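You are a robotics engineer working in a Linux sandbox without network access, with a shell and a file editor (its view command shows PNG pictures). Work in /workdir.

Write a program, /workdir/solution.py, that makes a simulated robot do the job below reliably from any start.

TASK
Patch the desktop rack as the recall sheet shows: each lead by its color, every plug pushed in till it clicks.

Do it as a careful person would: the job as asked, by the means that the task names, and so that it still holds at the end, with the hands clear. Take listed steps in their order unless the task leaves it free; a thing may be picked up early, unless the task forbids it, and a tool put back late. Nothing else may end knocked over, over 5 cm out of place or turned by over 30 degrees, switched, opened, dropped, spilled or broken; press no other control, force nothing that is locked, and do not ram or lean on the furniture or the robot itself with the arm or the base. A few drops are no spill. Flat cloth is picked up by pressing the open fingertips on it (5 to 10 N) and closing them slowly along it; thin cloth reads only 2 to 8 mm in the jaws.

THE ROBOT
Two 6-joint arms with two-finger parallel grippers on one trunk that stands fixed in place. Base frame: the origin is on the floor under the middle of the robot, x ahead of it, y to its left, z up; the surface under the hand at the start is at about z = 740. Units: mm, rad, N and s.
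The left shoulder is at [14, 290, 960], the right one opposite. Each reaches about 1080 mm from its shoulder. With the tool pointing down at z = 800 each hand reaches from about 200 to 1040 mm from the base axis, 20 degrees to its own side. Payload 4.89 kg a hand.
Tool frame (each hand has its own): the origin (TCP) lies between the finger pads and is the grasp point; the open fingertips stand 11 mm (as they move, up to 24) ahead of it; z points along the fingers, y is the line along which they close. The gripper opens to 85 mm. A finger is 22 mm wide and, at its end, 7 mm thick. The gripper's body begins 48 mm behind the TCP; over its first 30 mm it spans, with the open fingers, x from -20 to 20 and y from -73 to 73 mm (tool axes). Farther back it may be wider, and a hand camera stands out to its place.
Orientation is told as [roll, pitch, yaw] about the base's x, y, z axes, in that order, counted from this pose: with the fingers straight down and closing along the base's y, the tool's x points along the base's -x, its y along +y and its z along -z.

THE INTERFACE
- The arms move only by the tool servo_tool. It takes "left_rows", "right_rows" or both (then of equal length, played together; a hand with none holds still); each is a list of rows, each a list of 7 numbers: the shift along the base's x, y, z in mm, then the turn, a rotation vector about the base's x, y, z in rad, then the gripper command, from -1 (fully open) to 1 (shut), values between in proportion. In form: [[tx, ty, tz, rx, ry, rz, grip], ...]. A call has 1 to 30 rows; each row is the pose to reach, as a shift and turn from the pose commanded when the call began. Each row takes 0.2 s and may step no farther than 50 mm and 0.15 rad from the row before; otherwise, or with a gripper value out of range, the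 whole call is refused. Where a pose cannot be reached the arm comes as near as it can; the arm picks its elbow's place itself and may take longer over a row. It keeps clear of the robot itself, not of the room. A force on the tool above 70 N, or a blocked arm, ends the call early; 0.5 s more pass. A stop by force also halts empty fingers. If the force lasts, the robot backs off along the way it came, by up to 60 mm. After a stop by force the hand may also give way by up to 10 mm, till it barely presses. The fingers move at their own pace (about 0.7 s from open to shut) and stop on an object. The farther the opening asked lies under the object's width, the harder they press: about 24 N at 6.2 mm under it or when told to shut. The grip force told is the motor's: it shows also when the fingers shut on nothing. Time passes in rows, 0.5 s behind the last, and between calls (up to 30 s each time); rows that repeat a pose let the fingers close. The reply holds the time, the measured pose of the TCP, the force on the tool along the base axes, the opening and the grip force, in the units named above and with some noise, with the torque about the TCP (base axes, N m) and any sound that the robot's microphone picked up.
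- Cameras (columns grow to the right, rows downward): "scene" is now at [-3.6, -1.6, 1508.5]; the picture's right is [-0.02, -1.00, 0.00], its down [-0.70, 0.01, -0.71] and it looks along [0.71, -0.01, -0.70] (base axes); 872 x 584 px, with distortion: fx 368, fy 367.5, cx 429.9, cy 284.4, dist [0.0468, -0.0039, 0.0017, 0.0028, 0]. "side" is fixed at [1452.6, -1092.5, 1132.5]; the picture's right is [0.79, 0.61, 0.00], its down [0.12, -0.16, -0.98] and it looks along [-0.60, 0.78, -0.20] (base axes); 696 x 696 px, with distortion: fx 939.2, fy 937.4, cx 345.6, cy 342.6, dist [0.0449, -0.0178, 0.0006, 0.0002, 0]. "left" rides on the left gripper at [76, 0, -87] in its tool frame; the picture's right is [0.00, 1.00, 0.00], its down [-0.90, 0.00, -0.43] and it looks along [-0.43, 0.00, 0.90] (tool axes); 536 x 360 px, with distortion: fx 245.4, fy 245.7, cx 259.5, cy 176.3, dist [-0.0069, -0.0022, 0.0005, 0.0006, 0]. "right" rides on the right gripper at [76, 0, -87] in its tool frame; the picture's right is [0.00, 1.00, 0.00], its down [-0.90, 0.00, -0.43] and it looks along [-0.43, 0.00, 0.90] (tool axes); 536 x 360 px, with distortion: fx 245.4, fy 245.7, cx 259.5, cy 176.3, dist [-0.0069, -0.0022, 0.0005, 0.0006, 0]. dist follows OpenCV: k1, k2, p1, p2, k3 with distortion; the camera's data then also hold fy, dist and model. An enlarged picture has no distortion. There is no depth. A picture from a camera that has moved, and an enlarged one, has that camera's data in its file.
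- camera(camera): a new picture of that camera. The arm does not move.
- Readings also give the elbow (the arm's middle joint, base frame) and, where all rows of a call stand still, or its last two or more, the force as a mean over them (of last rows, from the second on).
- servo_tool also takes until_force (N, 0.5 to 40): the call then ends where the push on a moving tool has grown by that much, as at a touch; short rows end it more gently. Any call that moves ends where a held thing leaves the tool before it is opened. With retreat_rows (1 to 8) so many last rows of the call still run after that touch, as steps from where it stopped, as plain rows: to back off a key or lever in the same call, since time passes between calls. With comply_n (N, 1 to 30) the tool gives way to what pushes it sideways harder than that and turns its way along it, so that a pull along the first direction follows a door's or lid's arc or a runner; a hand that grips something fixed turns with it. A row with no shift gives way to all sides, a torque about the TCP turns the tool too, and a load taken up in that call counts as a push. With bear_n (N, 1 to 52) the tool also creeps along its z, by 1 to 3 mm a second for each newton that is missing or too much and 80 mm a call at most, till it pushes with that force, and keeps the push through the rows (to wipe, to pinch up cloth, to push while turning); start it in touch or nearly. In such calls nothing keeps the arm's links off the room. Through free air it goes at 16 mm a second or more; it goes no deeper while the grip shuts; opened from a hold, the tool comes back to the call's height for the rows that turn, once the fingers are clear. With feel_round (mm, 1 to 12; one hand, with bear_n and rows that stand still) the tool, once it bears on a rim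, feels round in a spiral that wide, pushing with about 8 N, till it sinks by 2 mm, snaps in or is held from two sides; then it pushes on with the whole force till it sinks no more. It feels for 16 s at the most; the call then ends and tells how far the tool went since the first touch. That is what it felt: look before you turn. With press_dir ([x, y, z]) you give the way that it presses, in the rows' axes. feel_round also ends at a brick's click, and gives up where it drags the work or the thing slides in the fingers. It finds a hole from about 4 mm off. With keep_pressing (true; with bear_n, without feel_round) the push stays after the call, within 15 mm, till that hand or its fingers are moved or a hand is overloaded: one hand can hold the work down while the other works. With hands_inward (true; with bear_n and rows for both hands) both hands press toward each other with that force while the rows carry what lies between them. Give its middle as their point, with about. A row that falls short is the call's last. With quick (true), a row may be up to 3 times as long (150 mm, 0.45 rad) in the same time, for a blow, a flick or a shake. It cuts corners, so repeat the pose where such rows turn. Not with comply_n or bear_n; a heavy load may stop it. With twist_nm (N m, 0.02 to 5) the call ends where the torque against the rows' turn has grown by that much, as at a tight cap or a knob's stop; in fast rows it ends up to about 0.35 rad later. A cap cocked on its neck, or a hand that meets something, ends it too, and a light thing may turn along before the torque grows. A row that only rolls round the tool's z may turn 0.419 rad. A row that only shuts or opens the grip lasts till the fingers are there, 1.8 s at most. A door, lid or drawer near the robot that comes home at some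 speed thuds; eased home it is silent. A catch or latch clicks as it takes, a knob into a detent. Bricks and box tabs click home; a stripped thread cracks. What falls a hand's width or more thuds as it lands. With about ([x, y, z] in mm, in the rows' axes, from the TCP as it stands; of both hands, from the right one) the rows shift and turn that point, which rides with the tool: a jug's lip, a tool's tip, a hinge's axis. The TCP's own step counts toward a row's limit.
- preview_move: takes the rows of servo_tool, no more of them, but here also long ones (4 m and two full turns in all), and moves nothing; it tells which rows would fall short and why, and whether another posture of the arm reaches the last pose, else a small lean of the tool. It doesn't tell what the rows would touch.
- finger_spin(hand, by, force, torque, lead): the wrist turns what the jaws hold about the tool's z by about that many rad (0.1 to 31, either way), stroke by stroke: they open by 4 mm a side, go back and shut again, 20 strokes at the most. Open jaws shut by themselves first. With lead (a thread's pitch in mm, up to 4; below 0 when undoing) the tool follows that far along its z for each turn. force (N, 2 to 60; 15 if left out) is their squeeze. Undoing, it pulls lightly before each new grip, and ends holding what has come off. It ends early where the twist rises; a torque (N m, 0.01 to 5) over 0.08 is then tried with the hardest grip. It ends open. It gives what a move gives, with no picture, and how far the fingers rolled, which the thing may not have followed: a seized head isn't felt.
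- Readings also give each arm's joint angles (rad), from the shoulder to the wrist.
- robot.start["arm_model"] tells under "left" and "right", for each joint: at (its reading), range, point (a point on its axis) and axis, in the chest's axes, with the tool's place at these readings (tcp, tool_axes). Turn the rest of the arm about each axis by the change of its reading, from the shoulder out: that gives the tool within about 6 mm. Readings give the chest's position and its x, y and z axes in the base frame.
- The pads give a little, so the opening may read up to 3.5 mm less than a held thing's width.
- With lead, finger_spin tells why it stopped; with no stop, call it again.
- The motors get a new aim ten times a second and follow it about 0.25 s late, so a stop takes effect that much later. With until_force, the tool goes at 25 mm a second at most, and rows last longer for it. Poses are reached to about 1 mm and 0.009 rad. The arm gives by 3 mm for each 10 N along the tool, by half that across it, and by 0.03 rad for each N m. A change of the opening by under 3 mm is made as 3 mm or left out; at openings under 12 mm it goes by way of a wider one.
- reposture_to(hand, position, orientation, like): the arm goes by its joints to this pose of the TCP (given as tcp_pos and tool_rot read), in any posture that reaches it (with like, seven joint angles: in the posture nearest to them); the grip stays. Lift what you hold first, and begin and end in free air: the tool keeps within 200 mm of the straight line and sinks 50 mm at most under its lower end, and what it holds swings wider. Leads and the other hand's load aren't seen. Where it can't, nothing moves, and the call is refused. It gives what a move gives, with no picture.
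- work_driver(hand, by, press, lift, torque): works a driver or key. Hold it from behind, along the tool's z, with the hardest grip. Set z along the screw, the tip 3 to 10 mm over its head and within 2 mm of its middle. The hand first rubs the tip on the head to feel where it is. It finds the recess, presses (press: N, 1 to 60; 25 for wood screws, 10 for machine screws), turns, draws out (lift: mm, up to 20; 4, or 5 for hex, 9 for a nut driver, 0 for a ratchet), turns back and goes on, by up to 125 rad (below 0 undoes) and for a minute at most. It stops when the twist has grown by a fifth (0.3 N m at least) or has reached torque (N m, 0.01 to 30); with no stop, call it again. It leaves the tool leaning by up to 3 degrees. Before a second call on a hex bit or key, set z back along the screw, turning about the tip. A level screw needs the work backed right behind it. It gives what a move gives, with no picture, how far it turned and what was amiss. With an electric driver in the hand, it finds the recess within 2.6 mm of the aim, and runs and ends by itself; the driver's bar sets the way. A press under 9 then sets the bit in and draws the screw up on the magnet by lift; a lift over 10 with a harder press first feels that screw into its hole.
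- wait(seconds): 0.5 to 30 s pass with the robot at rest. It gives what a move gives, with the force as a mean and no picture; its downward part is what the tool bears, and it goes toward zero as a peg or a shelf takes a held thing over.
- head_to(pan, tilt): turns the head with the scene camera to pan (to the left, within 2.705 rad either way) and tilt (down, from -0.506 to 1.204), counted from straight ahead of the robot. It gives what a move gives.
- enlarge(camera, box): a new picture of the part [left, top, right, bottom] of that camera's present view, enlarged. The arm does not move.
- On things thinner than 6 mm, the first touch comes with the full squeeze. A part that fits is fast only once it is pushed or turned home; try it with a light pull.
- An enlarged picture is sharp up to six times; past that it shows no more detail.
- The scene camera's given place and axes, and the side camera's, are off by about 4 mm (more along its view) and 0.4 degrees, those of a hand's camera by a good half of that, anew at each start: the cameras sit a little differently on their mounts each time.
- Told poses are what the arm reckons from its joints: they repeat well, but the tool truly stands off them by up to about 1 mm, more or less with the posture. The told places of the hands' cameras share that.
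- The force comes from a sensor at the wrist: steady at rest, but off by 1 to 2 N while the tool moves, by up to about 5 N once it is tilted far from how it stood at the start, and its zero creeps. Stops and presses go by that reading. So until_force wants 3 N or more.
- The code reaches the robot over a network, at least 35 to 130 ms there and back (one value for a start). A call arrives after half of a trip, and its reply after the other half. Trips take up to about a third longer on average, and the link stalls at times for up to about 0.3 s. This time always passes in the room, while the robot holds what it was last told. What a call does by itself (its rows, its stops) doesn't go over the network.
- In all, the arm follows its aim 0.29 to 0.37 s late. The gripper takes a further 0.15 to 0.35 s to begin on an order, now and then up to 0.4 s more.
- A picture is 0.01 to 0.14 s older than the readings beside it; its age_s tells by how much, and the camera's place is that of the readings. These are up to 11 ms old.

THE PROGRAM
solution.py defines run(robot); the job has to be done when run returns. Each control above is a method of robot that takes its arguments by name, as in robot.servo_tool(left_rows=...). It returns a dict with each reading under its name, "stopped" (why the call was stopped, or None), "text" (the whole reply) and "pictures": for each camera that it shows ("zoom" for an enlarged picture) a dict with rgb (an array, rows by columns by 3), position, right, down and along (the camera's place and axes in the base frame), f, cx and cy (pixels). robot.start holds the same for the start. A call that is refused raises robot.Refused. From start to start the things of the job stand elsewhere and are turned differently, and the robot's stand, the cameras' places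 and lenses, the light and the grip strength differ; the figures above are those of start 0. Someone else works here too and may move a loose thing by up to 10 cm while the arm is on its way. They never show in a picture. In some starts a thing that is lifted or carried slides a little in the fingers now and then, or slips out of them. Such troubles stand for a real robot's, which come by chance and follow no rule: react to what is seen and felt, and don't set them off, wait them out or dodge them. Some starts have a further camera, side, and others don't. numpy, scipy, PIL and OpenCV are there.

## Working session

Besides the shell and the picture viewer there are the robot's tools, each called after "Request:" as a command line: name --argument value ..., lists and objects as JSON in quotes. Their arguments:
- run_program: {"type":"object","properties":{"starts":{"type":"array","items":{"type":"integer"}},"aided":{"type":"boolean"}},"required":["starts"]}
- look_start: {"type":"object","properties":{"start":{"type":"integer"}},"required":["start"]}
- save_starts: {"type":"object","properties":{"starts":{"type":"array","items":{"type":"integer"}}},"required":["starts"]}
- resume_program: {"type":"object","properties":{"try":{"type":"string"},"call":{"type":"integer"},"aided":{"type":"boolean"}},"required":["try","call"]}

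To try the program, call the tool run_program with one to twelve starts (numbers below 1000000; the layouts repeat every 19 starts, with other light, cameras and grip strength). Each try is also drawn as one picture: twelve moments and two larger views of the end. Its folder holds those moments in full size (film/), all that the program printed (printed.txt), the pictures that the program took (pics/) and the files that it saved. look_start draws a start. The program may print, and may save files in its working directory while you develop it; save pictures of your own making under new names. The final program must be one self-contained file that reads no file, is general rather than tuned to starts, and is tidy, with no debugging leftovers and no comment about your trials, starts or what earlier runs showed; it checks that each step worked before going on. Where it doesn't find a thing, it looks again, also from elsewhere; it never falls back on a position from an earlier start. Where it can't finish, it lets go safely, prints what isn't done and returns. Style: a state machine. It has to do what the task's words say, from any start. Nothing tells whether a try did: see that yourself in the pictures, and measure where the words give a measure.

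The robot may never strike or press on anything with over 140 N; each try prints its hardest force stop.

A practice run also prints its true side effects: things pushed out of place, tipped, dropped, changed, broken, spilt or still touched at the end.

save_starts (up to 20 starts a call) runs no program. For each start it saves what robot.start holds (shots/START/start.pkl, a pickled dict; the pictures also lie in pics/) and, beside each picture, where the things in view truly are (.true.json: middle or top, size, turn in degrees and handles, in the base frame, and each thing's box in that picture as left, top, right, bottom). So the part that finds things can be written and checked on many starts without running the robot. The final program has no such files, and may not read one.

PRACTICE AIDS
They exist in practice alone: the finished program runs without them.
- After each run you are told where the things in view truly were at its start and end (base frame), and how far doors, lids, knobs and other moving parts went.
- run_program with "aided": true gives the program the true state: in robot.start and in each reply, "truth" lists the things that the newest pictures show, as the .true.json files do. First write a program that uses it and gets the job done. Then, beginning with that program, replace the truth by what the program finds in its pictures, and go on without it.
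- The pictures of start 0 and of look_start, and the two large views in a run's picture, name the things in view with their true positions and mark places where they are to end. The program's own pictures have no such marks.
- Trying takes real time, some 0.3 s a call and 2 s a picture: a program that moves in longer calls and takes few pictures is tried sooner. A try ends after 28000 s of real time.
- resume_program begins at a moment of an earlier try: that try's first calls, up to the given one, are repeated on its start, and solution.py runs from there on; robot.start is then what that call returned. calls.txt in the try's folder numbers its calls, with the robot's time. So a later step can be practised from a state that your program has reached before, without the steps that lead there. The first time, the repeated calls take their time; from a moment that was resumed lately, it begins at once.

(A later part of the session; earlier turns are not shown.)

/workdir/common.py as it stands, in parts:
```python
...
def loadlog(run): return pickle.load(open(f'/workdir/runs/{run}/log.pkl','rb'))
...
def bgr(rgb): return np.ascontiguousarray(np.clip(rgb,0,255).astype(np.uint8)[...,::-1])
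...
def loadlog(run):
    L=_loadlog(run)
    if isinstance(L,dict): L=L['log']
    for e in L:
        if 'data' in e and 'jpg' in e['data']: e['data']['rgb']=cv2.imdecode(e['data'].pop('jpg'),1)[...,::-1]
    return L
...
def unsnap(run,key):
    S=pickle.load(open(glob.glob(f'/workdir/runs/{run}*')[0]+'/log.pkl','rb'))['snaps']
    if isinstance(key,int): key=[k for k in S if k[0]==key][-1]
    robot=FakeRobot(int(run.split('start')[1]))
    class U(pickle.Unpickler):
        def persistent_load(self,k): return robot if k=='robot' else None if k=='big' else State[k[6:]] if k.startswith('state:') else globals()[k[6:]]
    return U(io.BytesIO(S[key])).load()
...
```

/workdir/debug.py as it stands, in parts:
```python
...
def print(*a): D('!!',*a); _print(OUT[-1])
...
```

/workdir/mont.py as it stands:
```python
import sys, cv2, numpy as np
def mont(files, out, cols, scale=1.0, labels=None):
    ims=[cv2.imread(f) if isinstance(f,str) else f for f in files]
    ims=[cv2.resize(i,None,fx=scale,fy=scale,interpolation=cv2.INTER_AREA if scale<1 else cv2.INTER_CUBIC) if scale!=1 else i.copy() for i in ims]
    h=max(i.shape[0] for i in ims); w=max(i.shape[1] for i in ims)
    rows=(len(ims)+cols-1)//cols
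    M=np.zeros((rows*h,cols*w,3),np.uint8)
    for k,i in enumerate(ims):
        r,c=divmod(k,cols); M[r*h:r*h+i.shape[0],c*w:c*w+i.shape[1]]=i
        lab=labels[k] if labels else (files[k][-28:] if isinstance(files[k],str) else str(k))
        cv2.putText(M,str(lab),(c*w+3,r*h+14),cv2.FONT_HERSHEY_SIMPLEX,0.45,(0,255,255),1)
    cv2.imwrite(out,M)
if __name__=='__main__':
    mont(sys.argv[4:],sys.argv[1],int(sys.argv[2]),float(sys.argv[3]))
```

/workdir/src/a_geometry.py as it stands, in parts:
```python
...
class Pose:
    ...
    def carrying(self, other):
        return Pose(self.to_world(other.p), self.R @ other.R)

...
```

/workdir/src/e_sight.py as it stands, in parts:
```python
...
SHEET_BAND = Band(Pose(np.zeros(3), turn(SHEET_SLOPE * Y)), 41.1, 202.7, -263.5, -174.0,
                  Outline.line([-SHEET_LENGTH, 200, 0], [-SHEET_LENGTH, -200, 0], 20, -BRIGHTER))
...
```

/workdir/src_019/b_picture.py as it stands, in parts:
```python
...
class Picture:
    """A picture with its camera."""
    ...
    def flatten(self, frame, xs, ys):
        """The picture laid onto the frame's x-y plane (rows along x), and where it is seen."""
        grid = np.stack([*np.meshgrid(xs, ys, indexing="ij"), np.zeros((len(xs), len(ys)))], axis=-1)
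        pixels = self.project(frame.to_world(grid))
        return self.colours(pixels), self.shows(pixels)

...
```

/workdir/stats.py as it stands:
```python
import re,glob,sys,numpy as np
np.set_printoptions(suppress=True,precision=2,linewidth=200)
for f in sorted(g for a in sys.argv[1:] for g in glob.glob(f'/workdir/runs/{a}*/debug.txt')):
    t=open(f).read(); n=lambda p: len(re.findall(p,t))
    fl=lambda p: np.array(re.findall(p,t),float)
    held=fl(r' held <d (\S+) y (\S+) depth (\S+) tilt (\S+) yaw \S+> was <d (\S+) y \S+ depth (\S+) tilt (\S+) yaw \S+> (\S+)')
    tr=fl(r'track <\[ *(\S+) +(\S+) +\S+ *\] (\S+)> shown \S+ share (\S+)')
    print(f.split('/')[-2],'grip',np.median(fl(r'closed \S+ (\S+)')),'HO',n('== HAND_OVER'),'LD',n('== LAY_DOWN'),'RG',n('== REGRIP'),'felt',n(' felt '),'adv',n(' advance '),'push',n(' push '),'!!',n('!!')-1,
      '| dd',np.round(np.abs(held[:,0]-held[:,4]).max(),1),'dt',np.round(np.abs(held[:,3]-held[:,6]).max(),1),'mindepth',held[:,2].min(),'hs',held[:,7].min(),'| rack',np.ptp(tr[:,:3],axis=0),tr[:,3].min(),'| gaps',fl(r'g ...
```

```bash
cd /workdir; rm -rf src_021; cp -r src src_021; python3 stats.py 021
```

```text
021_start1900 grip 22.9 HO 0 LD 0 RG 0 felt 0 adv 11 push 10 !! 0 | dd 1.2 dt 3.3 mindepth 0.9 hs 0.78 | rack [3.3  1.   0.71] 0.79 | gaps -0.75 0 cal [0.96 0.88] Fmax 23.3
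021_start1901 grip 28.7 HO 0 LD 0 RG 0 felt 0 adv 10 push 10 !! 0 | dd 1.5 dt 3.2 mindepth 4.4 hs 0.72 | rack [2.1  2.   0.48] 0.8 | gaps -0.75 0 cal [0.96 0.97] Fmax 26.6
021_start1902 grip 37.9 HO 0 LD 0 RG 0 felt 1 adv 9 push 10 !! 0 | dd 1.1 dt 4.9 mindepth 3.7 hs 0.73 | rack [3.2  2.6  1.19] 0.76 | gaps -0.75 0 cal [0.88 0.97] Fmax 22.1
021_start1903 grip 30.75 HO 0 LD 0 RG 0 felt 1 adv 9 push 10 !! 0 | dd 0.7 dt 1.8 mindepth 4.5 hs 0.73 | rack [2.5 1.5 0.6] 0.86 | gaps -0.75 0 cal [0.96 0.87] Fmax 24.0
021_start1904 grip 29.6 HO 3 LD 0 RG 0 felt 0 adv 10 push 10 !! 0 | dd 1.4 dt 0.5 mindepth 1.6 hs 0.8 | rack [2.6  2.5  0.48] 0.81 | gaps -0.75 0 cal [0.97 0.96] Fmax 24.7
021_start1905 grip 24.75 HO 0 LD 0 RG 0 felt 2 adv 8 push 10 !! 0 | dd 1.4 dt 4.1 mindepth 3.8 hs 0.76 | rack [1.2  2.2  0.85] 0.81 | gaps 0.0 0 cal [0.96 0.88] Fmax 22.4
021_start1906 grip 22.8 HO 0 LD 0 RG 0 felt 0 adv 10 push 10 !! 0 | dd 0.8 dt 2.9 mindepth 3.8 hs 0.85 | rack [3.6  3.8  0.77] 0.79 | gaps -1.0 0 cal [0.82 0.96] Fmax 22.6
021_start1907 grip 25.8 HO 1 LD 0 RG 0 felt 0 adv 10 push 10 !! 0 | dd 1.8 dt 2.7 mindepth 4.4 hs 0.81 | rack [0.9  2.3  0.24] 0.81 | gaps -0.75 0 cal [0.98 0.96] Fmax 22.9
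021_start1912 grip 25.85 HO 1 LD 0 RG 1 felt 0 adv 12 push 11 !! 0 | dd 1.2 dt 0.7 mindepth 3.2 hs 0.85 | rack [2.   2.   0.41] 0.83 | gaps -0.25 0 cal [0.96 0.97] Fmax 23.5
021_start1915 grip 29.7 HO 1 LD 0 RG 0 felt 0 adv 10 push 10 !! 0 | dd 1.3 dt 1.0 mindepth 4.6 hs 0.82 | rack [0.8  0.9  0.53] 0.84 | gaps -0.75 0 cal [0.97 0.96] Fmax 22.3
021_start1916 grip 29.95 HO 0 LD 0 RG 0 felt 0 adv 10 push 10 !! 0 | dd 1.0 dt 2.4 mindepth 4.7 hs 0.81 | rack [1.2  2.9  0.33] 0.78 | gaps -0.75 0 cal [0.96 0.96] Fmax 22.9
021_start1917 grip 23.7 HO 1 LD 0 RG 0 felt 0 adv 10 push 10 !! 0 | dd 1.3 dt 0.4 mindepth 2.8 hs 0.82 | rack [1.9  1.3  0.24] 0.79 | gaps -0.5 0 cal [0.97 0.88] Fmax 23.8
```

View /workdir/runs/021_start1912/film.png

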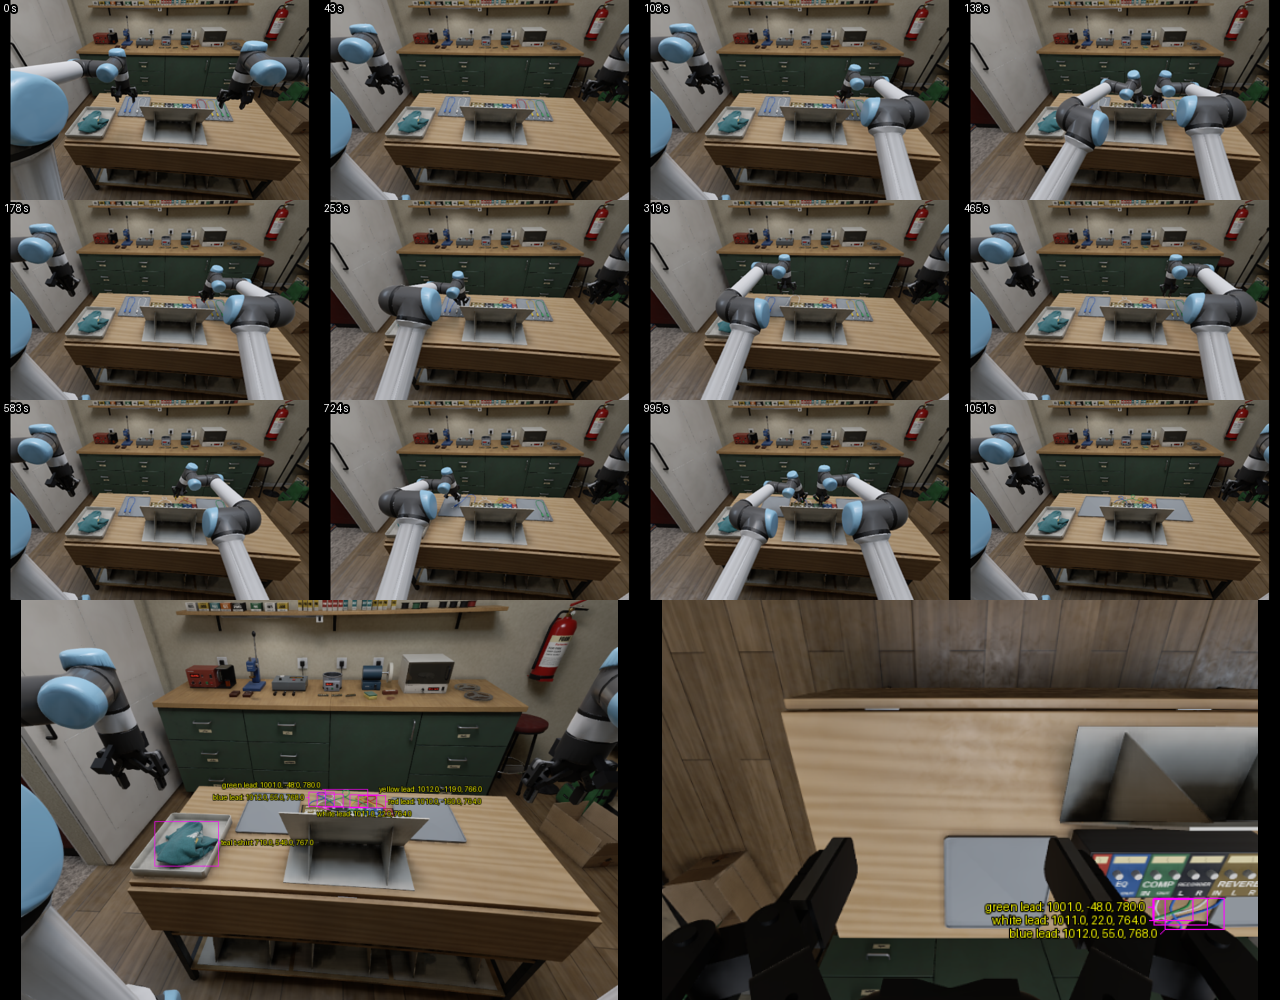

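```bash
cd /workdir && cat see2.py; python3 - <<'E'
from common import *
L=loadlog('021_start1912')
print([(i,e['tag'],e['hand']) for i,e in enumerate(L) if i<5 or i>48])
E
```

```text
# usage: see2.py cols scale start:idx ...   (runs prefix in env RUN)
import sys,pickle,cv2,numpy as np,glob,os
from mont import mont
ims,names,cache=[],[],{}
for a in sys.argv[3:]:
    s,i=a.split(':'); i=int(i)
    if s not in cache: cache[s]=pickle.load(open(f"/workdir/runs/{os.environ['RUN']}_start{s}/log.pkl",'rb'))['log']
    e=cache[s][i]
    im=cv2.resize(cv2.imdecode(e['data']['jpg'],1),(536,360),interpolation=cv2.INTER_AREA)
    ims.append((255*(im/255.)**0.75).astype(np.uint8)); names.append(f"{s}:{i} {e['tag']} {e['hand']}")
mont(ims,'/workdir/view/m.png',int(sys.argv[1]),float(sys.argv[2]),names)
[(0, 'find_rack', 'right'), (1, 'read_sheet', 'right'), (2, 'read_sheet', 'right'), (3, 'calibrate', 'right'), (4, 'overlook', 'right'), (49, 'overlook', 'right'), (50, 'measure_gap', 'right'), (51, 'measure_gap', 'right'), (52, 'measure_gap', 'right'), (53, 'overlook', 'right'), (54, 'measure_gap', 'right'), (55, 'measure_gap', 'right'), (56, 'measure_gap', 'right'), (57, 'overlook', 'left'), (58, 'measure_gap', 'left'), (59, 'measure_gap', 'left'), (60, 'measure_gap', 'left'), (61, 'overlook', 'left'), (62, 'measure_gap', 'left')]
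```

```bash
cd /workdir && RUN=021 python3 see2.py 2 1.2 1912:2 1912:53 1912:49 1912:57
```

```text
(no output)
```

View /workdir/view/m.png

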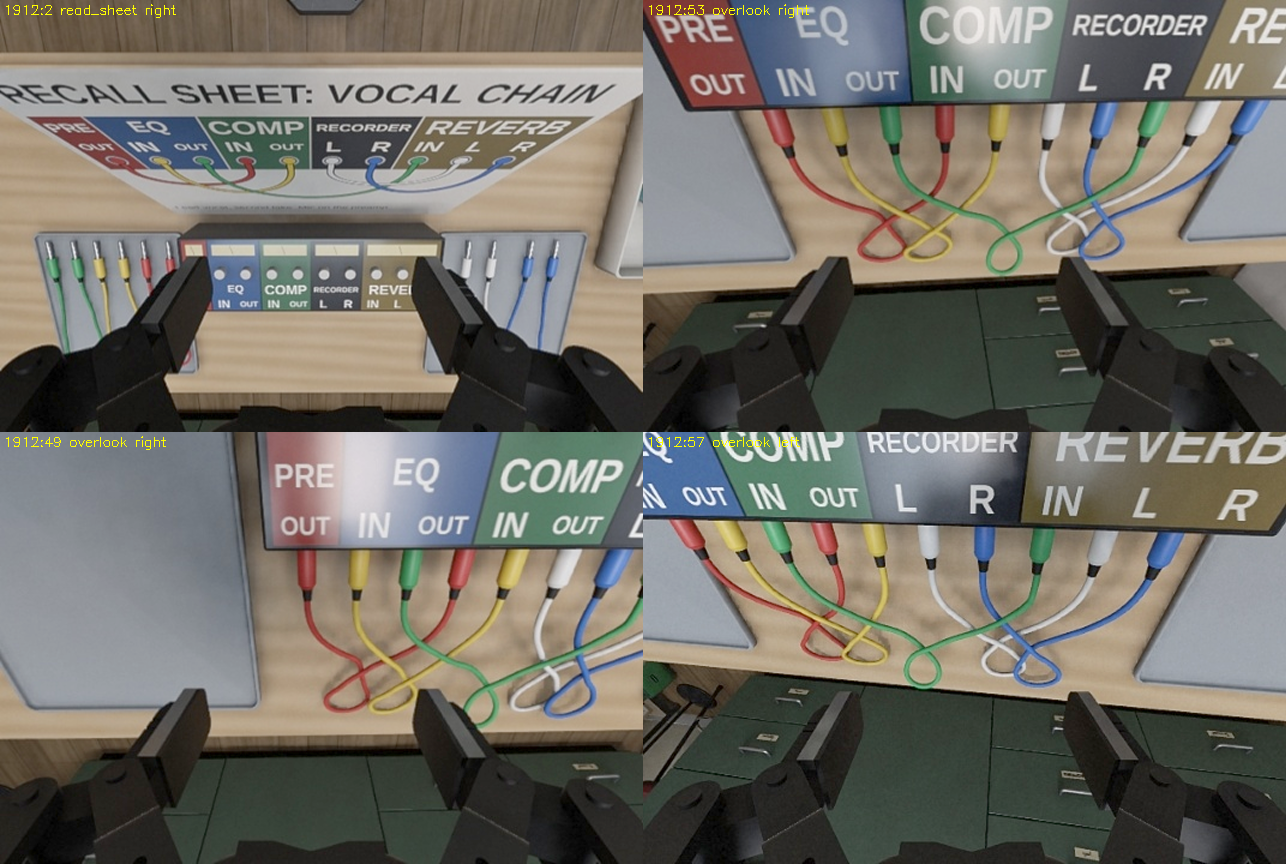

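```bash
cd /workdir && python3 - <<'E'
from common import *
ims=[]
for run in ('021_start1902','021_start1900','021_start1915'):
    L=loadlog(run); e=L[2]; pic=Picture(e['data'])
    S=pickle.load(open(f'runs/{run}/log.pkl','rb'))['snaps']
    job,_=unsnap(run,[k for k in S if k[1]=='FIND_LEADS'][0])
    face=job.desk.sheet.carrying(SHEET_BAND.plane)
    rgb,seen=pic.flatten(face,np.arange(-110,0,0.4),np.arange(-210,210,0.4))
    g=rgb/np.percentile(rgb,90); ims.append(bgr(255*np.clip(g,0,1)**1.5))
cv2.imwrite('view/m.png',np.vstack(ims))
E
```

```text
(no output)
```

View /workdir/view/m.png

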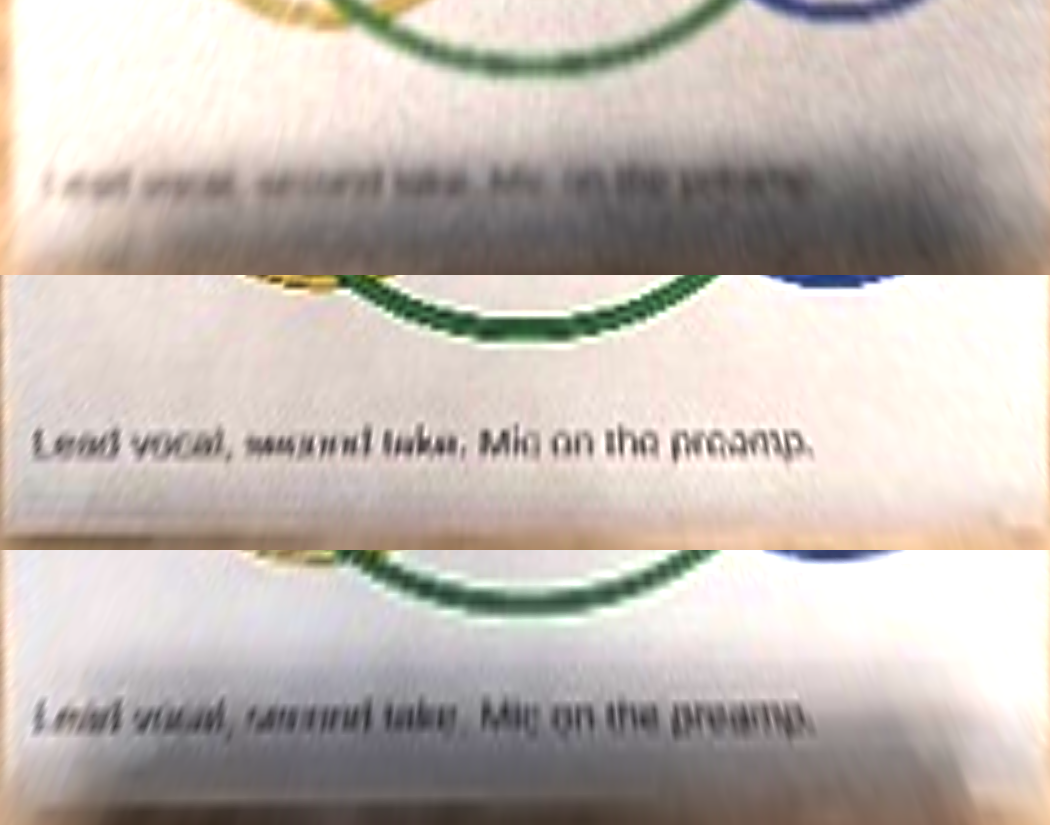

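```bash
cd /workdir && cat > fresh.py <<'E'
import sys,random,glob,re
used={int(re.search(r'start(\d+)',r)[1]) for r in glob.glob('/workdir/runs/*start*')}
out=[]
for lay in map(int,sys.argv[1:]):
    while True:
        n=19*random.randrange(10,52000)+lay
        if n not in used: break
    out.append(n)
print(out)
E
python3 fresh.py 8 9 10 11 13 14 18 0 4 12 16 17
```

```text
[239484, 362586, 425724, 561347, 565244, 197880, 884221, 371374, 54382, 715039, 201815, 320889]
```

Request:
run_program --starts '[239484,362586,425724,561347,565244,197880,884221,371374,54382,715039,201815,320889]'

```text
start 239484: the program ran to its end; ended at 1051 s after 413 calls; force stops 0; side effects: none; picture: runs/022_start239484/film.png
truly, at the start (base frame, mm): red lead middle [977.0, -259.0, 748.0]; red plug middle [852.0, -276.0, 751.0], turned 89.0 degrees; red plug middle [853.0, -236.0, 751.0], turned 89.0 degrees; yellow lead middle [975.0, -335.0, 748.0]; yellow plug middle [850.0, -352.0, 751.0], turned 89.0 degrees; yellow plug middle [851.0, -312.0, 751.0], turned 89.0 degrees; green lead middle [973.0, -411.0, 748.0]; green plug middle [848.0, -428.0, 751.0], turned 89.0 degrees; green plug middle [849.0, -388.0, 751.0], turned 89.0 degrees; white lead middle [974.0, 275.0, 748.0]; white plug middle [849.0, 255.0, 751.0], turned 90.0 degrees; white plug middle [849.0, 295.0, 751.0], turned 90.0 degrees; blue lead middle [974.0, 375.0, 748.0]; blue plug middle [849.0, 355.0, 751.0], turned 90.0 degrees; blue plug middle [849.0, 395.0, 751.0], turned 90.0 degrees; recall sheet middle [675.0, 0.0, 873.0], turned 90.0 degrees
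truly, at the end (base frame, mm): red lead middle [1011.0, -108.0, 764.0]; red plug middle [901.0, -53.0, 784.0], turned 89.0 degrees; red plug middle [901.0, -157.0, 784.0], turned 90.0 degrees; yellow lead middle [1012.0, -69.0, 766.0]; yellow plug middle [901.0, -18.0, 784.0], turned 90.0 degrees; yellow plug middle [901.0, -122.0, 784.0], turned 90.0 degrees; green lead middle [1001.0, 2.0, 781.0]; green plug middle [901.0, 88.0, 784.0], turned -90.0 degrees; green plug middle [901.0, -87.0, 784.0], turned 90.0 degrees; white lead middle [1011.0, 72.0, 764.0]; white plug middle [901.0, 122.0, 784.0], turned 90.0 degrees; white plug middle [901.0, 18.0, 784.0], turned 90.0 degrees; blue lead middle [1011.0, 110.0, 765.0]; blue plug middle [901.0, 157.0, 784.0], turned 90.0 degrees; blue plug middle [901.0, 53.0, 784.0], turned 91.0 degrees; teal t-shirt middle [710.0, 590.0, 767.0], its own corners (two of the hem, then the upper outer ends) [[687.0, 641.0, 748.0], [716.0, 586.0, 747.0], [648.0, 558.0, 746.0], [825.0, 634.0, 746.0]], the middle of its top edge [745.0, 545.0, 747.0], 22% lying open
[412 t1045 p61] !! All plugs have clicked in as the sheet shows.
calls 413 pics 62 real s 1844

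start 362586: the program ran to its end; ended at 1018 s after 383 calls; force stops 0; side effects: none; picture: runs/022_start362586/film.png
truly, at the start (base frame, mm): red lead middle [871.0, -311.0, 748.0]; red plug middle [745.0, -326.0, 751.0], turned 88.0 degrees; red plug middle [747.0, -286.0, 751.0], turned 88.0 degrees; yellow lead middle [868.0, -387.0, 748.0]; yellow plug middle [742.0, -402.0, 751.0], turned 88.0 degrees; yellow plug middle [744.0, -362.0, 751.0], turned 88.0 degrees; green lead middle [865.0, -463.0, 748.0]; green plug middle [739.0, -478.0, 751.0], turned 88.0 degrees; green plug middle [741.0, -438.0, 751.0], turned 88.0 degrees; white lead middle [874.0, 225.0, 748.0]; white plug middle [749.0, 205.0, 751.0], turned 90.0 degrees; white plug middle [749.0, 245.0, 751.0], turned 90.0 degrees; blue lead middle [874.0, 325.0, 748.0]; blue plug middle [749.0, 305.0, 751.0], turned 90.0 degrees; blue plug middle [749.0, 345.0, 751.0], turned 90.0 degrees; recall sheet middle [575.0, -50.0, 873.0], turned 90.0 degrees
truly, at the end (base frame, mm): red lead middle [909.0, -163.0, 765.0]; red plug middle [801.0, -103.0, 784.0], turned 90.0 degrees; red plug middle [801.0, -207.0, 784.0], turned 90.0 degrees; yellow lead middle [911.0, -122.0, 767.0]; yellow plug middle [801.0, -68.0, 784.0], turned 90.0 degrees; yellow plug middle [801.0, -172.0, 784.0], turned 90.0 degrees; green lead middle [900.0, -50.0, 777.0]; green plug middle [801.0, 37.0, 784.0], turned 89.0 degrees; green plug middle [801.0, -137.0, 784.0], turned 90.0 degrees; white lead middle [910.0, 25.0, 764.0]; white plug middle [801.0, 72.0, 784.0], turned 90.0 degrees; white plug middle [801.0, -32.0, 784.0], turned 90.0 degrees; blue lead middle [910.0, 60.0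, 765.0]; blue plug middle [801.0, 107.0, 784.0], turned 90.0 degrees; blue plug middle [801.0, 3.0, 784.0], turned 90.0 degrees; teal t-shirt middle [610.0, 540.0, 767.0], its own corners (two of the hem, then the upper outer ends) [[587.0, 591.0, 748.0], [616.0, 536.0, 747.0], [548.0, 508.0, 746.0], [725.0, 584.0, 746.0]], the middle of its top edge [645.0, 495.0, 747.0], 22% lying open
[382 t1013 p60] !! All plugs have clicked in as the sheet shows.
calls 383 pics 61 real s 1861

start 425724: the program ran to its end; ended at 1009 s after 387 calls; force stops 0; side effects: none; picture: runs/022_start425724/film.png
truly, at the start (base frame, mm): red lead middle [972.0, -199.0, 748.0]; red plug middle [848.0, -224.0, 751.0], turned 92.0 degrees; red plug middle [847.0, -184.0, 751.0], turned 92.0 degrees; yellow lead middle [975.0, -275.0, 748.0]; yellow plug middle [851.0, -300.0, 751.0], turned 92.0 degrees; yellow plug middle [849.0, -260.0, 751.0], turned 92.0 degrees; green lead middle [978.0, -351.0, 748.0]; green plug middle [854.0, -376.0, 751.0], turned 92.0 degrees; green plug middle [852.0, -336.0, 751.0], turned 92.0 degrees; white lead middle [972.0, 323.0, 748.0]; white plug middle [847.0, 304.0, 751.0], turned 90.0 degrees; white plug middle [847.0, 344.0, 751.0], turned 90.0 degrees; blue lead middle [973.0, 424.0, 748.0]; blue plug middle [848.0, 404.0, 751.0], turned 90.0 degrees; blue plug middle [848.0, 444.0, 751.0], turned 90.0 degrees; recall sheet middle [675.0, 50.0, 873.0], turned 90.0 degrees
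truly, at the end (base frame, mm): red lead middle [1009.0, -59.0, 764.0]; red plug middle [900.0, -3.0, 784.0], turned 89.0 degrees; red plug middle [900.0, -108.0, 784.0], turned 90.0 degrees; yellow lead middle [1011.0, -19.0, 766.0]; yellow plug middle [900.0, 32.0, 784.0], turned 89.0 degrees; yellow plug middle [900.0, -73.0, 784.0], turned 90.0 degrees; green lead middle [1000.0, 51.0, 781.0]; green plug middle [901.0, 137.0, 784.0], turned -90.0 degrees; green plug middle [901.0, -38.0, 784.0], turned 90.0 degrees; white lead middle [1010.0, 123.0, 764.0]; white plug middle [901.0, 172.0, 784.0], turned 89.0 degrees; white plug middle [901.0, 67.0, 784.0], turned 90.0 degrees; blue lead middle [1010.0, 159.0, 765.0]; blue plug middle [901.0, 207.0, 784.0], turned 89.0 degrees; blue plug middle [901.0, 102.0, 784.0], turned 90.0 degrees; teal t-shirt middle [710.0, 640.0, 767.0], its own corners (two of the hem, then the upper outer ends) [[687.0, 691.0, 748.0], [716.0, 636.0, 747.0], [648.0, 608.0, 746.0], [825.0, 684.0, 746.0]], the middle of its top edge [745.0, 595.0, 747.0], 22% lying open
[386 t1004 p60] !! All plugs have clicked in as the sheet shows.
calls 387 pics 61 real s 1762

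start 561347: the program ran to its end; ended at 1367 s after 465 calls; force stops 0; side effects: none; picture: runs/022_start561347/film.png
truly, at the start (base frame, mm): red lead middle [917.0, -192.0, 748.0]; red plug middle [794.0, -220.0, 751.0], turned 93.0 degrees; red plug middle [791.0, -180.0, 751.0], turned 94.0 degrees; yellow lead middle [922.0, -268.0, 748.0]; yellow plug middle [798.0, -295.0, 751.0], turned 93.0 degrees; yellow plug middle [796.0, -256.0, 751.0], turned 93.0 degrees; green lead middle [926.0, -344.0, 748.0]; green plug middle [803.0, -371.0, 751.0], turned 93.0 degrees; green plug middle [801.0, -331.0, 751.0], turned 93.0 degrees; white lead middle [924.0, 325.0, 748.0]; white plug middle [799.0, 305.0, 751.0], turned 90.0 degrees; white plug middle [799.0, 345.0, 751.0], turned 90.0 degrees; blue lead middle [924.0, 425.0, 748.0]; blue plug middle [799.0, 405.0, 751.0], turned 90.0 degrees; blue plug middle [799.0, 445.0, 751.0], turned 90.0 degrees; recall sheet middle [625.0, 50.0, 873.0], turned 90.0 degrees
truly, at the end (base frame, mm): red lead middle [965.0, -56.0, 765.0]; red plug middle [859.0, 4.0, 784.0], turned 90.0 degrees; red plug middle [860.0, -100.0, 784.0], turned 91.0 degrees; yellow lead middle [969.0, -14.0, 767.0]; yellow plug middle [859.0, 39.0, 784.0], turned 90.0 degrees; yellow plug middle [860.0, -65.0, 784.0], turned 91.0 degrees; green lead middle [958.0, 59.0, 781.0]; green plug middle [859.0, 144.0, 784.0], turned -90.0 degrees; green plug middle [859.0, -30.0, 784.0], turned 90.0 degrees; white lead middle [968.0, 133.0, 764.0]; white plug middle [859.0, 179.0, 784.0], turned 90.0 degrees; white plug middle [859.0, 75.0, 784.0], turned 91.0 degrees; blue lead middle [968.0, 168.0, 765.0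]; blue plug middle [859.0, 214.0, 784.0], turned 90.0 degrees; blue plug middle [859.0, 110.0, 784.0], turned 90.0 degrees; teal t-shirt middle [660.0, 640.0, 767.0], its own corners (two of the hem, then the upper outer ends) [[637.0, 691.0, 748.0], [666.0, 636.0, 747.0], [598.0, 608.0, 746.0], [775.0, 684.0, 746.0]], the middle of its top edge [695.0, 595.0, 747.0], 22% lying open
[125 t356 p20] !! PICK: the white plug is not where it was seen
[138 t392 p25] !! PICK: there is no clear way for the left arm
[147 t427 p28] !! PICK: there is no clear way for the left arm
[154 t462 p30] !! PICK: there is no clear way for the left arm
[165 t532 p34] !! PICK: there is no clear way for the left arm
[174 t591 p37] !! PICK: there is no clear way for the left arm
[464 t1362 p83] !! All plugs have clicked in as the sheet shows.
calls 465 pics 84 real s 2218

start 565244: the program ran to its end; ended at 1023 s after 389 calls; force stops 0; side effects: none; picture: runs/022_start565244/film.png
truly, at the start (base frame, mm): red lead middle [876.0, -161.0, 748.0]; red plug middle [752.0, -186.0, 751.0], turned 92.0 degrees; red plug middle [751.0, -146.0, 751.0], turned 92.0 degrees; yellow lead middle [880.0, -237.0, 748.0]; yellow plug middle [755.0, -262.0, 751.0], turned 92.0 degrees; yellow plug middle [754.0, -222.0, 751.0], turned 92.0 degrees; green lead middle [883.0, -313.0, 748.0]; green plug middle [759.0, -338.0, 751.0], turned 92.0 degrees; green plug middle [757.0, -298.0, 751.0], turned 92.0 degrees; white lead middle [864.0, 377.0, 748.0]; white plug middle [739.0, 357.0, 751.0], turned 90.0 degrees; white plug middle [739.0, 397.0, 751.0], turned 90.0 degrees; blue lead middle [864.0, 478.0, 748.0]; blue plug middle [739.0, 457.0, 751.0], turned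 90.0 degrees; blue plug middle [739.0, 497.0, 751.0], turned 90.0 degrees; recall sheet middle [575.0, 100.0, 873.0], turned 90.0 degrees
truly, at the end (base frame, mm): red lead middle [909.0, -10.0, 764.0]; red plug middle [800.0, 48.0, 784.0], turned 90.0 degrees; red plug middle [800.0, -57.0, 784.0], turned 91.0 degrees; yellow lead middle [911.0, 29.0, 766.0]; yellow plug middle [800.0, 83.0, 784.0], turned 90.0 degrees; yellow plug middle [800.0, -22.0, 784.0], turned 91.0 degrees; green lead middle [901.0, 103.0, 778.0]; green plug middle [799.0, 188.0, 784.0], turned -91.0 degrees; green plug middle [800.0, 13.0, 784.0], turned 90.0 degrees; white lead middle [908.0, 178.0, 765.0]; white plug middle [799.0, 223.0, 784.0], turned 90.0 degrees; white plug middle [800.0, 118.0, 784.0], turned 91.0 degrees; blue lead middle [908.0, 212.0, 765.0]; blue plug middle [799.0, 258.0, 784.0], turned 90.0 degrees; blue plug middle [800.0, 153.0, 784.0], turned 91.0 degrees; teal t-shirt middle [610.0, 690.0, 767.0], its own corners (two of the hem, then the upper outer ends) [[587.0, 741.0, 748.0], [616.0, 686.0, 747.0], [548.0, 658.0, 746.0], [725.0, 734.0, 746.0]], the middle of its top edge [645.0, 645.0, 747.0], 22% lying open
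[388 t1020 p61] !! All plugs have clicked in as the sheet shows.
calls 389 pics 62 real s 1905

start 197880: the program ran to its end; ended at 1017 s after 393 calls; force stops 0; side effects: none; picture: runs/022_start197880/film.png
truly, at the start (base frame, mm): red lead middle [813.0, -298.0, 748.0]; red plug middle [689.0, -326.0, 751.0], turned 93.0 degrees; red plug middle [687.0, -286.0, 751.0], turned 94.0 degrees; yellow lead middle [818.0, -374.0, 748.0]; yellow plug middle [694.0, -402.0, 751.0], turned 94.0 degrees; yellow plug middle [692.0, -362.0, 751.0], turned 94.0 degrees; green lead middle [822.0, -450.0, 748.0]; green plug middle [699.0, -478.0, 751.0], turned 93.0 degrees; green plug middle [696.0, -438.0, 751.0], turned 94.0 degrees; white lead middle [824.0, 225.0, 748.0]; white plug middle [699.0, 205.0, 751.0], turned 90.0 degrees; white plug middle [699.0, 245.0, 751.0], turned 90.0 degrees; blue lead middle [824.0, 325.0, 748.0]; blue plug middle [699.0, 305.0, 751.0], turned 90.0 degrees; blue plug middle [699.0, 345.0, 751.0], turned 90.0 degrees; lead tray middle [779.0, -376.0, 745.0], turned 94.0 degrees
truly, at the end (base frame, mm): red lead middle [871.0, -164.0, 762.0]; red plug middle [765.0, -102.0, 784.0], turned 90.0 degrees; red plug middle [766.0, -207.0, 784.0], turned 91.0 degrees; yellow lead middle [872.0, -128.0, 767.0]; yellow plug middle [765.0, -67.0, 784.0], turned 90.0 degrees; yellow plug middle [765.0, -172.0, 784.0], turned 91.0 degrees; green lead middle [863.0, -49.0, 776.0]; green plug middle [764.0, 38.0, 784.0], turned 90.0 degrees; green plug middle [765.0, -137.0, 784.0], turned 91.0 degrees; white lead middle [873.0, 29.0, 765.0]; white plug middle [764.0, 73.0, 784.0], turned 90.0 degrees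; white plug middle [765.0, -32.0, 784.0], turned 91.0 degrees; blue lead middle [873.0, 64.0, 766.0]; blue plug middle [764.0, 108.0, 784.0], turned 90.0 degrees; blue plug middle [765.0, 3.0, 784.0], turned 91.0 degrees; teal t-shirt middle [560.0, 540.0, 767.0], its own corners (two of the hem, then the upper outer ends) [[537.0, 591.0, 748.0], [566.0, 536.0, 747.0], [498.0, 508.0, 746.0], [675.0, 584.0, 746.0]], the middle of its top edge [595.0, 495.0, 747.0], 22% lying open
[392 t1012 p61] !! All plugs have clicked in as the sheet shows.
calls 393 pics 62 real s 1892

start 884221: the program ran to its end; ended at 1095 s after 433 calls; force stops 0; side effects: none; picture: runs/022_start884221/film.png
truly, at the start (base frame, mm): red lead middle [974.0, -149.0, 748.0]; red plug middle [849.0, -169.0, 751.0], turned 90.0 degrees; red plug middle [849.0, -129.0, 751.0], turned 90.0 degrees; yellow lead middle [974.0, -225.0, 748.0]; yellow plug middle [849.0, -245.0, 751.0], turned 90.0 degrees; yellow plug middle [849.0, -205.0, 751.0], turned 90.0 degrees; green lead middle [974.0, -301.0, 748.0]; green plug middle [849.0, -321.0, 751.0], turned 90.0 degrees; green plug middle [849.0, -281.0, 751.0], turned 90.0 degrees; white lead middle [974.0, 375.0, 748.0]; white plug middle [849.0, 355.0, 751.0], turned 90.0 degrees; white plug middle [849.0, 395.0, 751.0], turned 90.0 degrees; blue lead middle [974.0, 475.0, 748.0]; blue plug middle [849.0, 455.0, 751.0], turned 90.0 degrees; blue plug middle [849.0, 495.0, 751.0], turned 90.0 degrees; recall sheet middle [675.0, 100.0, 873.0], turned 90.0 degrees
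truly, at the end (base frame, mm): red lead middle [1010.0, -9.0, 762.0]; red plug middle [901.0, 48.0, 784.0], turned 89.0 degrees; red plug middle [901.0, -57.0, 784.0], turned 90.0 degrees; yellow lead middle [1012.0, 31.0, 765.0]; yellow plug middle [901.0, 83.0, 784.0], turned 88.0 degrees; yellow plug middle [901.0, -22.0, 784.0], turned 90.0 degrees; green lead middle [1000.0, 103.0, 779.0]; green plug middle [900.0, 188.0, 784.0], turned -90.0 degrees; green plug middle [901.0, 13.0, 784.0], turned 90.0 degrees; white lead middle [1010.0, 175.0, 764.0]; white plug middle [900.0, 223.0, 784.0], turned 90.0 degrees; white plug middle [901.0, 118.0, 784.0], turned 91.0 degrees; blue lead middle [1010.0, 209.0, 764.0]; blue plug middle [900.0, 258.0, 784.0], turned 90.0 degrees; blue plug middle [901.0, 153.0, 784.0], turned 91.0 degrees; teal t-shirt middle [710.0, 690.0, 767.0], its own corners (two of the hem, then the upper outer ends) [[687.0, 741.0, 748.0], [716.0, 686.0, 747.0], [648.0, 658.0, 746.0], [825.0, 734.0, 746.0]], the middle of its top edge [745.0, 645.0, 747.0], 22% lying open
[432 t1089 p63] !! All plugs have clicked in as the sheet shows.
calls 433 pics 64 real s 1907

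start 371374: the program ran to its end; ended at 1057 s after 398 calls; force stops 0; side effects: none; picture: runs/022_start371374/film.png
truly, at the start (base frame, mm): red lead middle [823.0, -293.0, 748.0]; red plug middle [697.0, -307.0, 751.0], turned 87.0 degrees; red plug middle [699.0, -267.0, 751.0], turned 87.0 degrees; yellow lead middle [819.0, -370.0, 748.0]; yellow plug middle [693.0, -383.0, 751.0], turned 87.0 degrees; yellow plug middle [695.0, -343.0, 751.0], turned 87.0 degrees; green lead middle [815.0, -445.0, 748.0]; green plug middle [690.0, -459.0, 751.0], turned 87.0 degrees; green plug middle [692.0, -419.0, 751.0], turned 87.0 degrees; white lead middle [824.0, 225.0, 748.0]; white plug middle [699.0, 205.0, 751.0], turned 90.0 degrees; white plug middle [699.0, 245.0, 751.0], turned 90.0 degrees; blue lead middle [824.0, 325.0, 748.0]; blue plug middle [699.0, 305.0, 751.0], turned 90.0 degrees; blue plug middle [699.0, 345.0, 751.0], turned 90.0 degrees; recall sheet middle [525.0, -50.0, 873.0], turned 90.0 degrees
truly, at the end (base frame, mm): red lead middle [881.0, -160.0, 762.0]; red plug middle [776.0, -97.0, 784.0], turned 88.0 degrees; red plug middle [774.0, -202.0, 784.0], turned 89.0 degrees; yellow lead middle [883.0, -125.0, 767.0]; yellow plug middle [777.0, -62.0, 784.0], turned 89.0 degrees; yellow plug middle [775.0, -167.0, 784.0], turned 89.0 degrees; green lead middle [875.0, -47.0, 776.0]; green plug middle [779.0, 43.0, 784.0], turned 89.0 degrees; green plug middle [775.0, -132.0, 784.0], turned 89.0 degrees; white lead middle [884.0, 38.0, 766.0]; white plug middle [779.0, 78.0, 784.0], turned 89.0 degrees; white plug middle [779.0, -27.0, 784.0], turned 89.0 degrees; blue lead middle [885.0, 70.0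, 766.0]; blue plug middle [780.0, 113.0, 784.0], turned 89.0 degrees; blue plug middle [778.0, 8.0, 784.0], turned 89.0 degrees; teal t-shirt middle [560.0, 540.0, 767.0], its own corners (two of the hem, then the upper outer ends) [[537.0, 591.0, 748.0], [566.0, 536.0, 747.0], [498.0, 508.0, 746.0], [675.0, 584.0, 746.0]], the middle of its top edge [595.0, 495.0, 747.0], 22% lying open
[397 t1052 p61] !! All plugs have clicked in as the sheet shows.
calls 398 pics 62 real s 1909

start 54382: the program ran to its end; ended at 1044 s after 427 calls; force stops 0; side effects: none; picture: runs/022_start54382/film.png
truly, at the start (base frame, mm): red lead middle [980.0, -143.0, 748.0]; red plug middle [855.0, -163.0, 751.0], turned 90.0 degrees; red plug middle [855.0, -123.0, 751.0], turned 90.0 degrees; yellow lead middle [981.0, -219.0, 748.0]; yellow plug middle [856.0, -239.0, 751.0], turned 90.0 degrees; yellow plug middle [855.0, -199.0, 751.0], turned 90.0 degrees; green lead middle [981.0, -295.0, 748.0]; green plug middle [856.0, -315.0, 751.0], turned 90.0 degrees; green plug middle [856.0, -275.0, 751.0], turned 90.0 degrees; white lead middle [974.0, 375.0, 748.0]; white plug middle [849.0, 355.0, 751.0], turned 90.0 degrees; white plug middle [849.0, 395.0, 751.0], turned 90.0 degrees; blue lead middle [974.0, 475.0, 748.0]; blue plug middle [849.0, 455.0, 751.0], turned 90.0 degrees; blue plug middle [849.0, 495.0, 751.0], turned 90.0 degrees; recall sheet middle [675.0, 100.0, 873.0], turned 90.0 degrees
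truly, at the end (base frame, mm): red lead middle [1010.0, -9.0, 761.0]; red plug middle [901.0, 47.0, 784.0], turned 89.0 degrees; red plug middle [901.0, -57.0, 784.0], turned 90.0 degrees; yellow lead middle [1012.0, 32.0, 766.0]; yellow plug middle [901.0, 82.0, 784.0], turned -81.0 degrees; yellow plug middle [901.0, -22.0, 784.0], turned 90.0 degrees; green lead middle [1001.0, 103.0, 779.0]; green plug middle [901.0, 188.0, 784.0], turned -89.0 degrees; green plug middle [901.0, 13.0, 784.0], turned 90.0 degrees; white lead middle [1010.0, 175.0, 764.0]; white plug middle [901.0, 222.0, 784.0], turned 90.0 degrees; white plug middle [901.0, 118.0, 784.0], turned 91.0 degrees; blue lead middle [1010.0, 210.0, 764.0]; blue plug middle [901.0, 257.0, 784.0], turned 90.0 degrees; blue plug middle [901.0, 153.0, 784.0], turned 90.0 degrees; teal t-shirt middle [710.0, 690.0, 767.0], its own corners (two of the hem, then the upper outer ends) [[687.0, 741.0, 748.0], [716.0, 686.0, 747.0], [648.0, 658.0, 746.0], [825.0, 734.0, 746.0]], the middle of its top edge [745.0, 645.0, 747.0], 22% lying open
[426 t1040 p63] !! All plugs have clicked in as the sheet shows.
calls 427 pics 64 real s 1842

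start 715039: the program ran to its end; ended at 1047 s after 398 calls; force stops 0; side effects: none; picture: runs/022_start715039/film.png
truly, at the start (base frame, mm): red lead middle [974.0, -299.0, 748.0]; red plug middle [849.0, -319.0, 751.0], turned 90.0 degrees; red plug middle [849.0, -279.0, 751.0], turned 90.0 degrees; yellow lead middle [974.0, -375.0, 748.0]; yellow plug middle [849.0, -395.0, 751.0], turned 90.0 degrees; yellow plug middle [849.0, -355.0, 751.0], turned 90.0 degrees; green lead middle [974.0, -451.0, 748.0]; green plug middle [849.0, -471.0, 751.0], turned 90.0 degrees; green plug middle [849.0, -431.0, 751.0], turned 90.0 degrees; white lead middle [974.0, 223.0, 748.0]; white plug middle [849.0, 203.0, 751.0], turned 90.0 degrees; white plug middle [849.0, 243.0, 751.0], turned 90.0 degrees; blue lead middle [973.0, 323.0, 748.0]; blue plug middle [848.0, 303.0, 751.0], turned 90.0 degrees; blue plug middle [848.0, 343.0, 751.0], turned 90.0 degrees; recall sheet middle [675.0, -50.0, 873.0], turned 90.0 degrees
truly, at the end (base frame, mm): red lead middle [1010.0, -160.0, 764.0]; red plug middle [901.0, -103.0, 784.0], turned 90.0 degrees; red plug middle [901.0, -207.0, 784.0], turned 91.0 degrees; yellow lead middle [1012.0, -119.0, 766.0]; yellow plug middle [901.0, -68.0, 784.0], turned 90.0 degrees; yellow plug middle [901.0, -172.0, 784.0], turned 90.0 degrees; green lead middle [1000.0, -48.0, 780.0]; green plug middle [900.0, 38.0, 784.0], turned -89.0 degrees; green plug middle [901.0, -137.0, 784.0], turned 90.0 degrees; white lead middle [1010.0, 23.0, 763.0]; white plug middle [900.0, 72.0, 784.0], turned 90.0 degrees; white plug middle [901.0, -32.0, 784.0], turned 91.0 degrees; blue lead middle [1011.0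, 58.0, 767.0]; blue plug middle [900.0, 108.0, 784.0], turned 90.0 degrees; blue plug middle [900.0, 3.0, 784.0], turned 91.0 degrees; teal t-shirt middle [710.0, 540.0, 767.0], its own corners (two of the hem, then the upper outer ends) [[687.0, 591.0, 748.0], [716.0, 536.0, 747.0], [648.0, 508.0, 746.0], [825.0, 584.0, 746.0]], the middle of its top edge [745.0, 495.0, 747.0], 22% lying open
[397 t1042 p61] !! All plugs have clicked in as the sheet shows.
calls 398 pics 62 real s 1731

start 201815: the program ran to its end; ended at 1077 s after 395 calls; force stops 0; side effects: none; picture: runs/022_start201815/film.png
truly, at the start (base frame, mm): red lead middle [863.0, -210.0, 748.0]; red plug middle [738.0, -229.0, 751.0], turned 90.0 degrees; red plug middle [738.0, -189.0, 751.0], turned 90.0 degrees; yellow lead middle [862.0, -286.0, 748.0]; yellow plug middle [737.0, -305.0, 751.0], turned 90.0 degrees; yellow plug middle [737.0, -265.0, 751.0], turned 90.0 degrees; green lead middle [862.0, -362.0, 748.0]; green plug middle [737.0, -381.0, 751.0], turned 90.0 degrees; green plug middle [737.0, -341.0, 751.0], turned 90.0 degrees; white lead middle [874.0, 325.0, 748.0]; white plug middle [749.0, 305.0, 751.0], turned 90.0 degrees; white plug middle [749.0, 345.0, 751.0], turned 90.0 degrees; blue lead middle [874.0, 425.0, 748.0]; blue plug middle [749.0, 405.0, 751.0], turned 90.0 degrees; blue plug middle [749.0, 445.0, 751.0], turned 90.0 degrees; recall sheet middle [575.0, 50.0, 873.0], turned 90.0 degrees
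truly, at the end (base frame, mm): red lead middle [907.0, -64.0, 765.0]; red plug middle [799.0, -3.0, 784.0], turned 90.0 degrees; red plug middle [799.0, -107.0, 784.0], turned 91.0 degrees; yellow lead middle [909.0, -23.0, 767.0]; yellow plug middle [799.0, 32.0, 784.0], turned 90.0 degrees; yellow plug middle [799.0, -72.0, 784.0], turned 90.0 degrees; green lead middle [898.0, 50.0, 778.0]; green plug middle [799.0, 137.0, 784.0], turned 90.0 degrees; green plug middle [799.0, -37.0, 784.0], turned 90.0 degrees; white lead middle [909.0, 125.0, 765.0]; white plug middle [799.0, 172.0, 784.0], turned 90.0 degrees; white plug middle [799.0, 68.0, 784.0], turned 90.0 degrees; blue lead middle [909.0, 161.0, 765.0]; blue plug middle [799.0, 207.0, 784.0], turned 90.0 degrees; blue plug middle [799.0, 103.0, 784.0], turned 90.0 degrees; teal t-shirt middle [610.0, 640.0, 767.0], its own corners (two of the hem, then the upper outer ends) [[587.0, 691.0, 748.0], [616.0, 636.0, 747.0], [548.0, 608.0, 746.0], [725.0, 684.0, 746.0]], the middle of its top edge [645.0, 595.0, 747.0], 22% lying open
[394 t1072 p64] !! All plugs have clicked in as the sheet shows.
calls 395 pics 65 real s 1884

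start 320889: the program ran to its end; ended at 1042 s after 406 calls; force stops 0; side effects: none; picture: runs/022_start320889/film.png
truly, at the start (base frame, mm): red lead middle [972.0, -209.0, 748.0]; red plug middle [847.0, -223.0, 751.0], turned 87.0 degrees; red plug middle [849.0, -183.0, 751.0], turned 87.0 degrees; yellow lead middle [969.0, -285.0, 748.0]; yellow plug middle [843.0, -299.0, 751.0], turned 87.0 degrees; yellow plug middle [845.0, -259.0, 751.0], turned 87.0 degrees; green lead middle [965.0, -361.0, 748.0]; green plug middle [839.0, -375.0, 751.0], turned 87.0 degrees; green plug middle [841.0, -335.0, 751.0], turned 87.0 degrees; white lead middle [974.0, 325.0, 748.0]; white plug middle [849.0, 305.0, 751.0], turned 90.0 degrees; white plug middle [849.0, 345.0, 751.0], turned 90.0 degrees; blue lead middle [974.0, 425.0, 748.0]; blue plug middle [849.0, 405.0, 751.0], turned 90.0 degrees; blue plug middle [849.0, 445.0, 751.0], turned 90.0 degrees; recall sheet middle [675.0, 50.0, 873.0], turned 90.0 degrees
truly, at the end (base frame, mm): red lead middle [1011.0, -58.0, 764.0]; red plug middle [901.0, -3.0, 784.0], turned 90.0 degrees; red plug middle [901.0, -107.0, 784.0], turned 90.0 degrees; yellow lead middle [1012.0, -19.0, 766.0]; yellow plug middle [901.0, 32.0, 784.0], turned 90.0 degrees; yellow plug middle [901.0, -72.0, 784.0], turned 90.0 degrees; green lead middle [1000.0, 51.0, 783.0]; green plug middle [901.0, 137.0, 784.0], turned -89.0 degrees; green plug middle [901.0, -37.0, 784.0], turned 90.0 degrees; white lead middle [1011.0, 124.0, 764.0]; white plug middle [901.0, 172.0, 784.0], turned 90.0 degrees; white plug middle [901.0, 68.0, 784.0], turned 90.0 degrees; blue lead middle [1011.0, 160.0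, 765.0]; blue plug middle [901.0, 207.0, 784.0], turned 90.0 degrees; blue plug middle [901.0, 103.0, 784.0], turned 90.0 degrees; teal t-shirt middle [710.0, 640.0, 767.0], its own corners (two of the hem, then the upper outer ends) [[687.0, 691.0, 748.0], [716.0, 636.0, 747.0], [648.0, 608.0, 746.0], [825.0, 684.0, 746.0]], the middle of its top edge [745.0, 595.0, 747.0], 22% lying open
[405 t1037 p60] !! All plugs have clicked in as the sheet shows.
calls 406 pics 61 real s 1836
```

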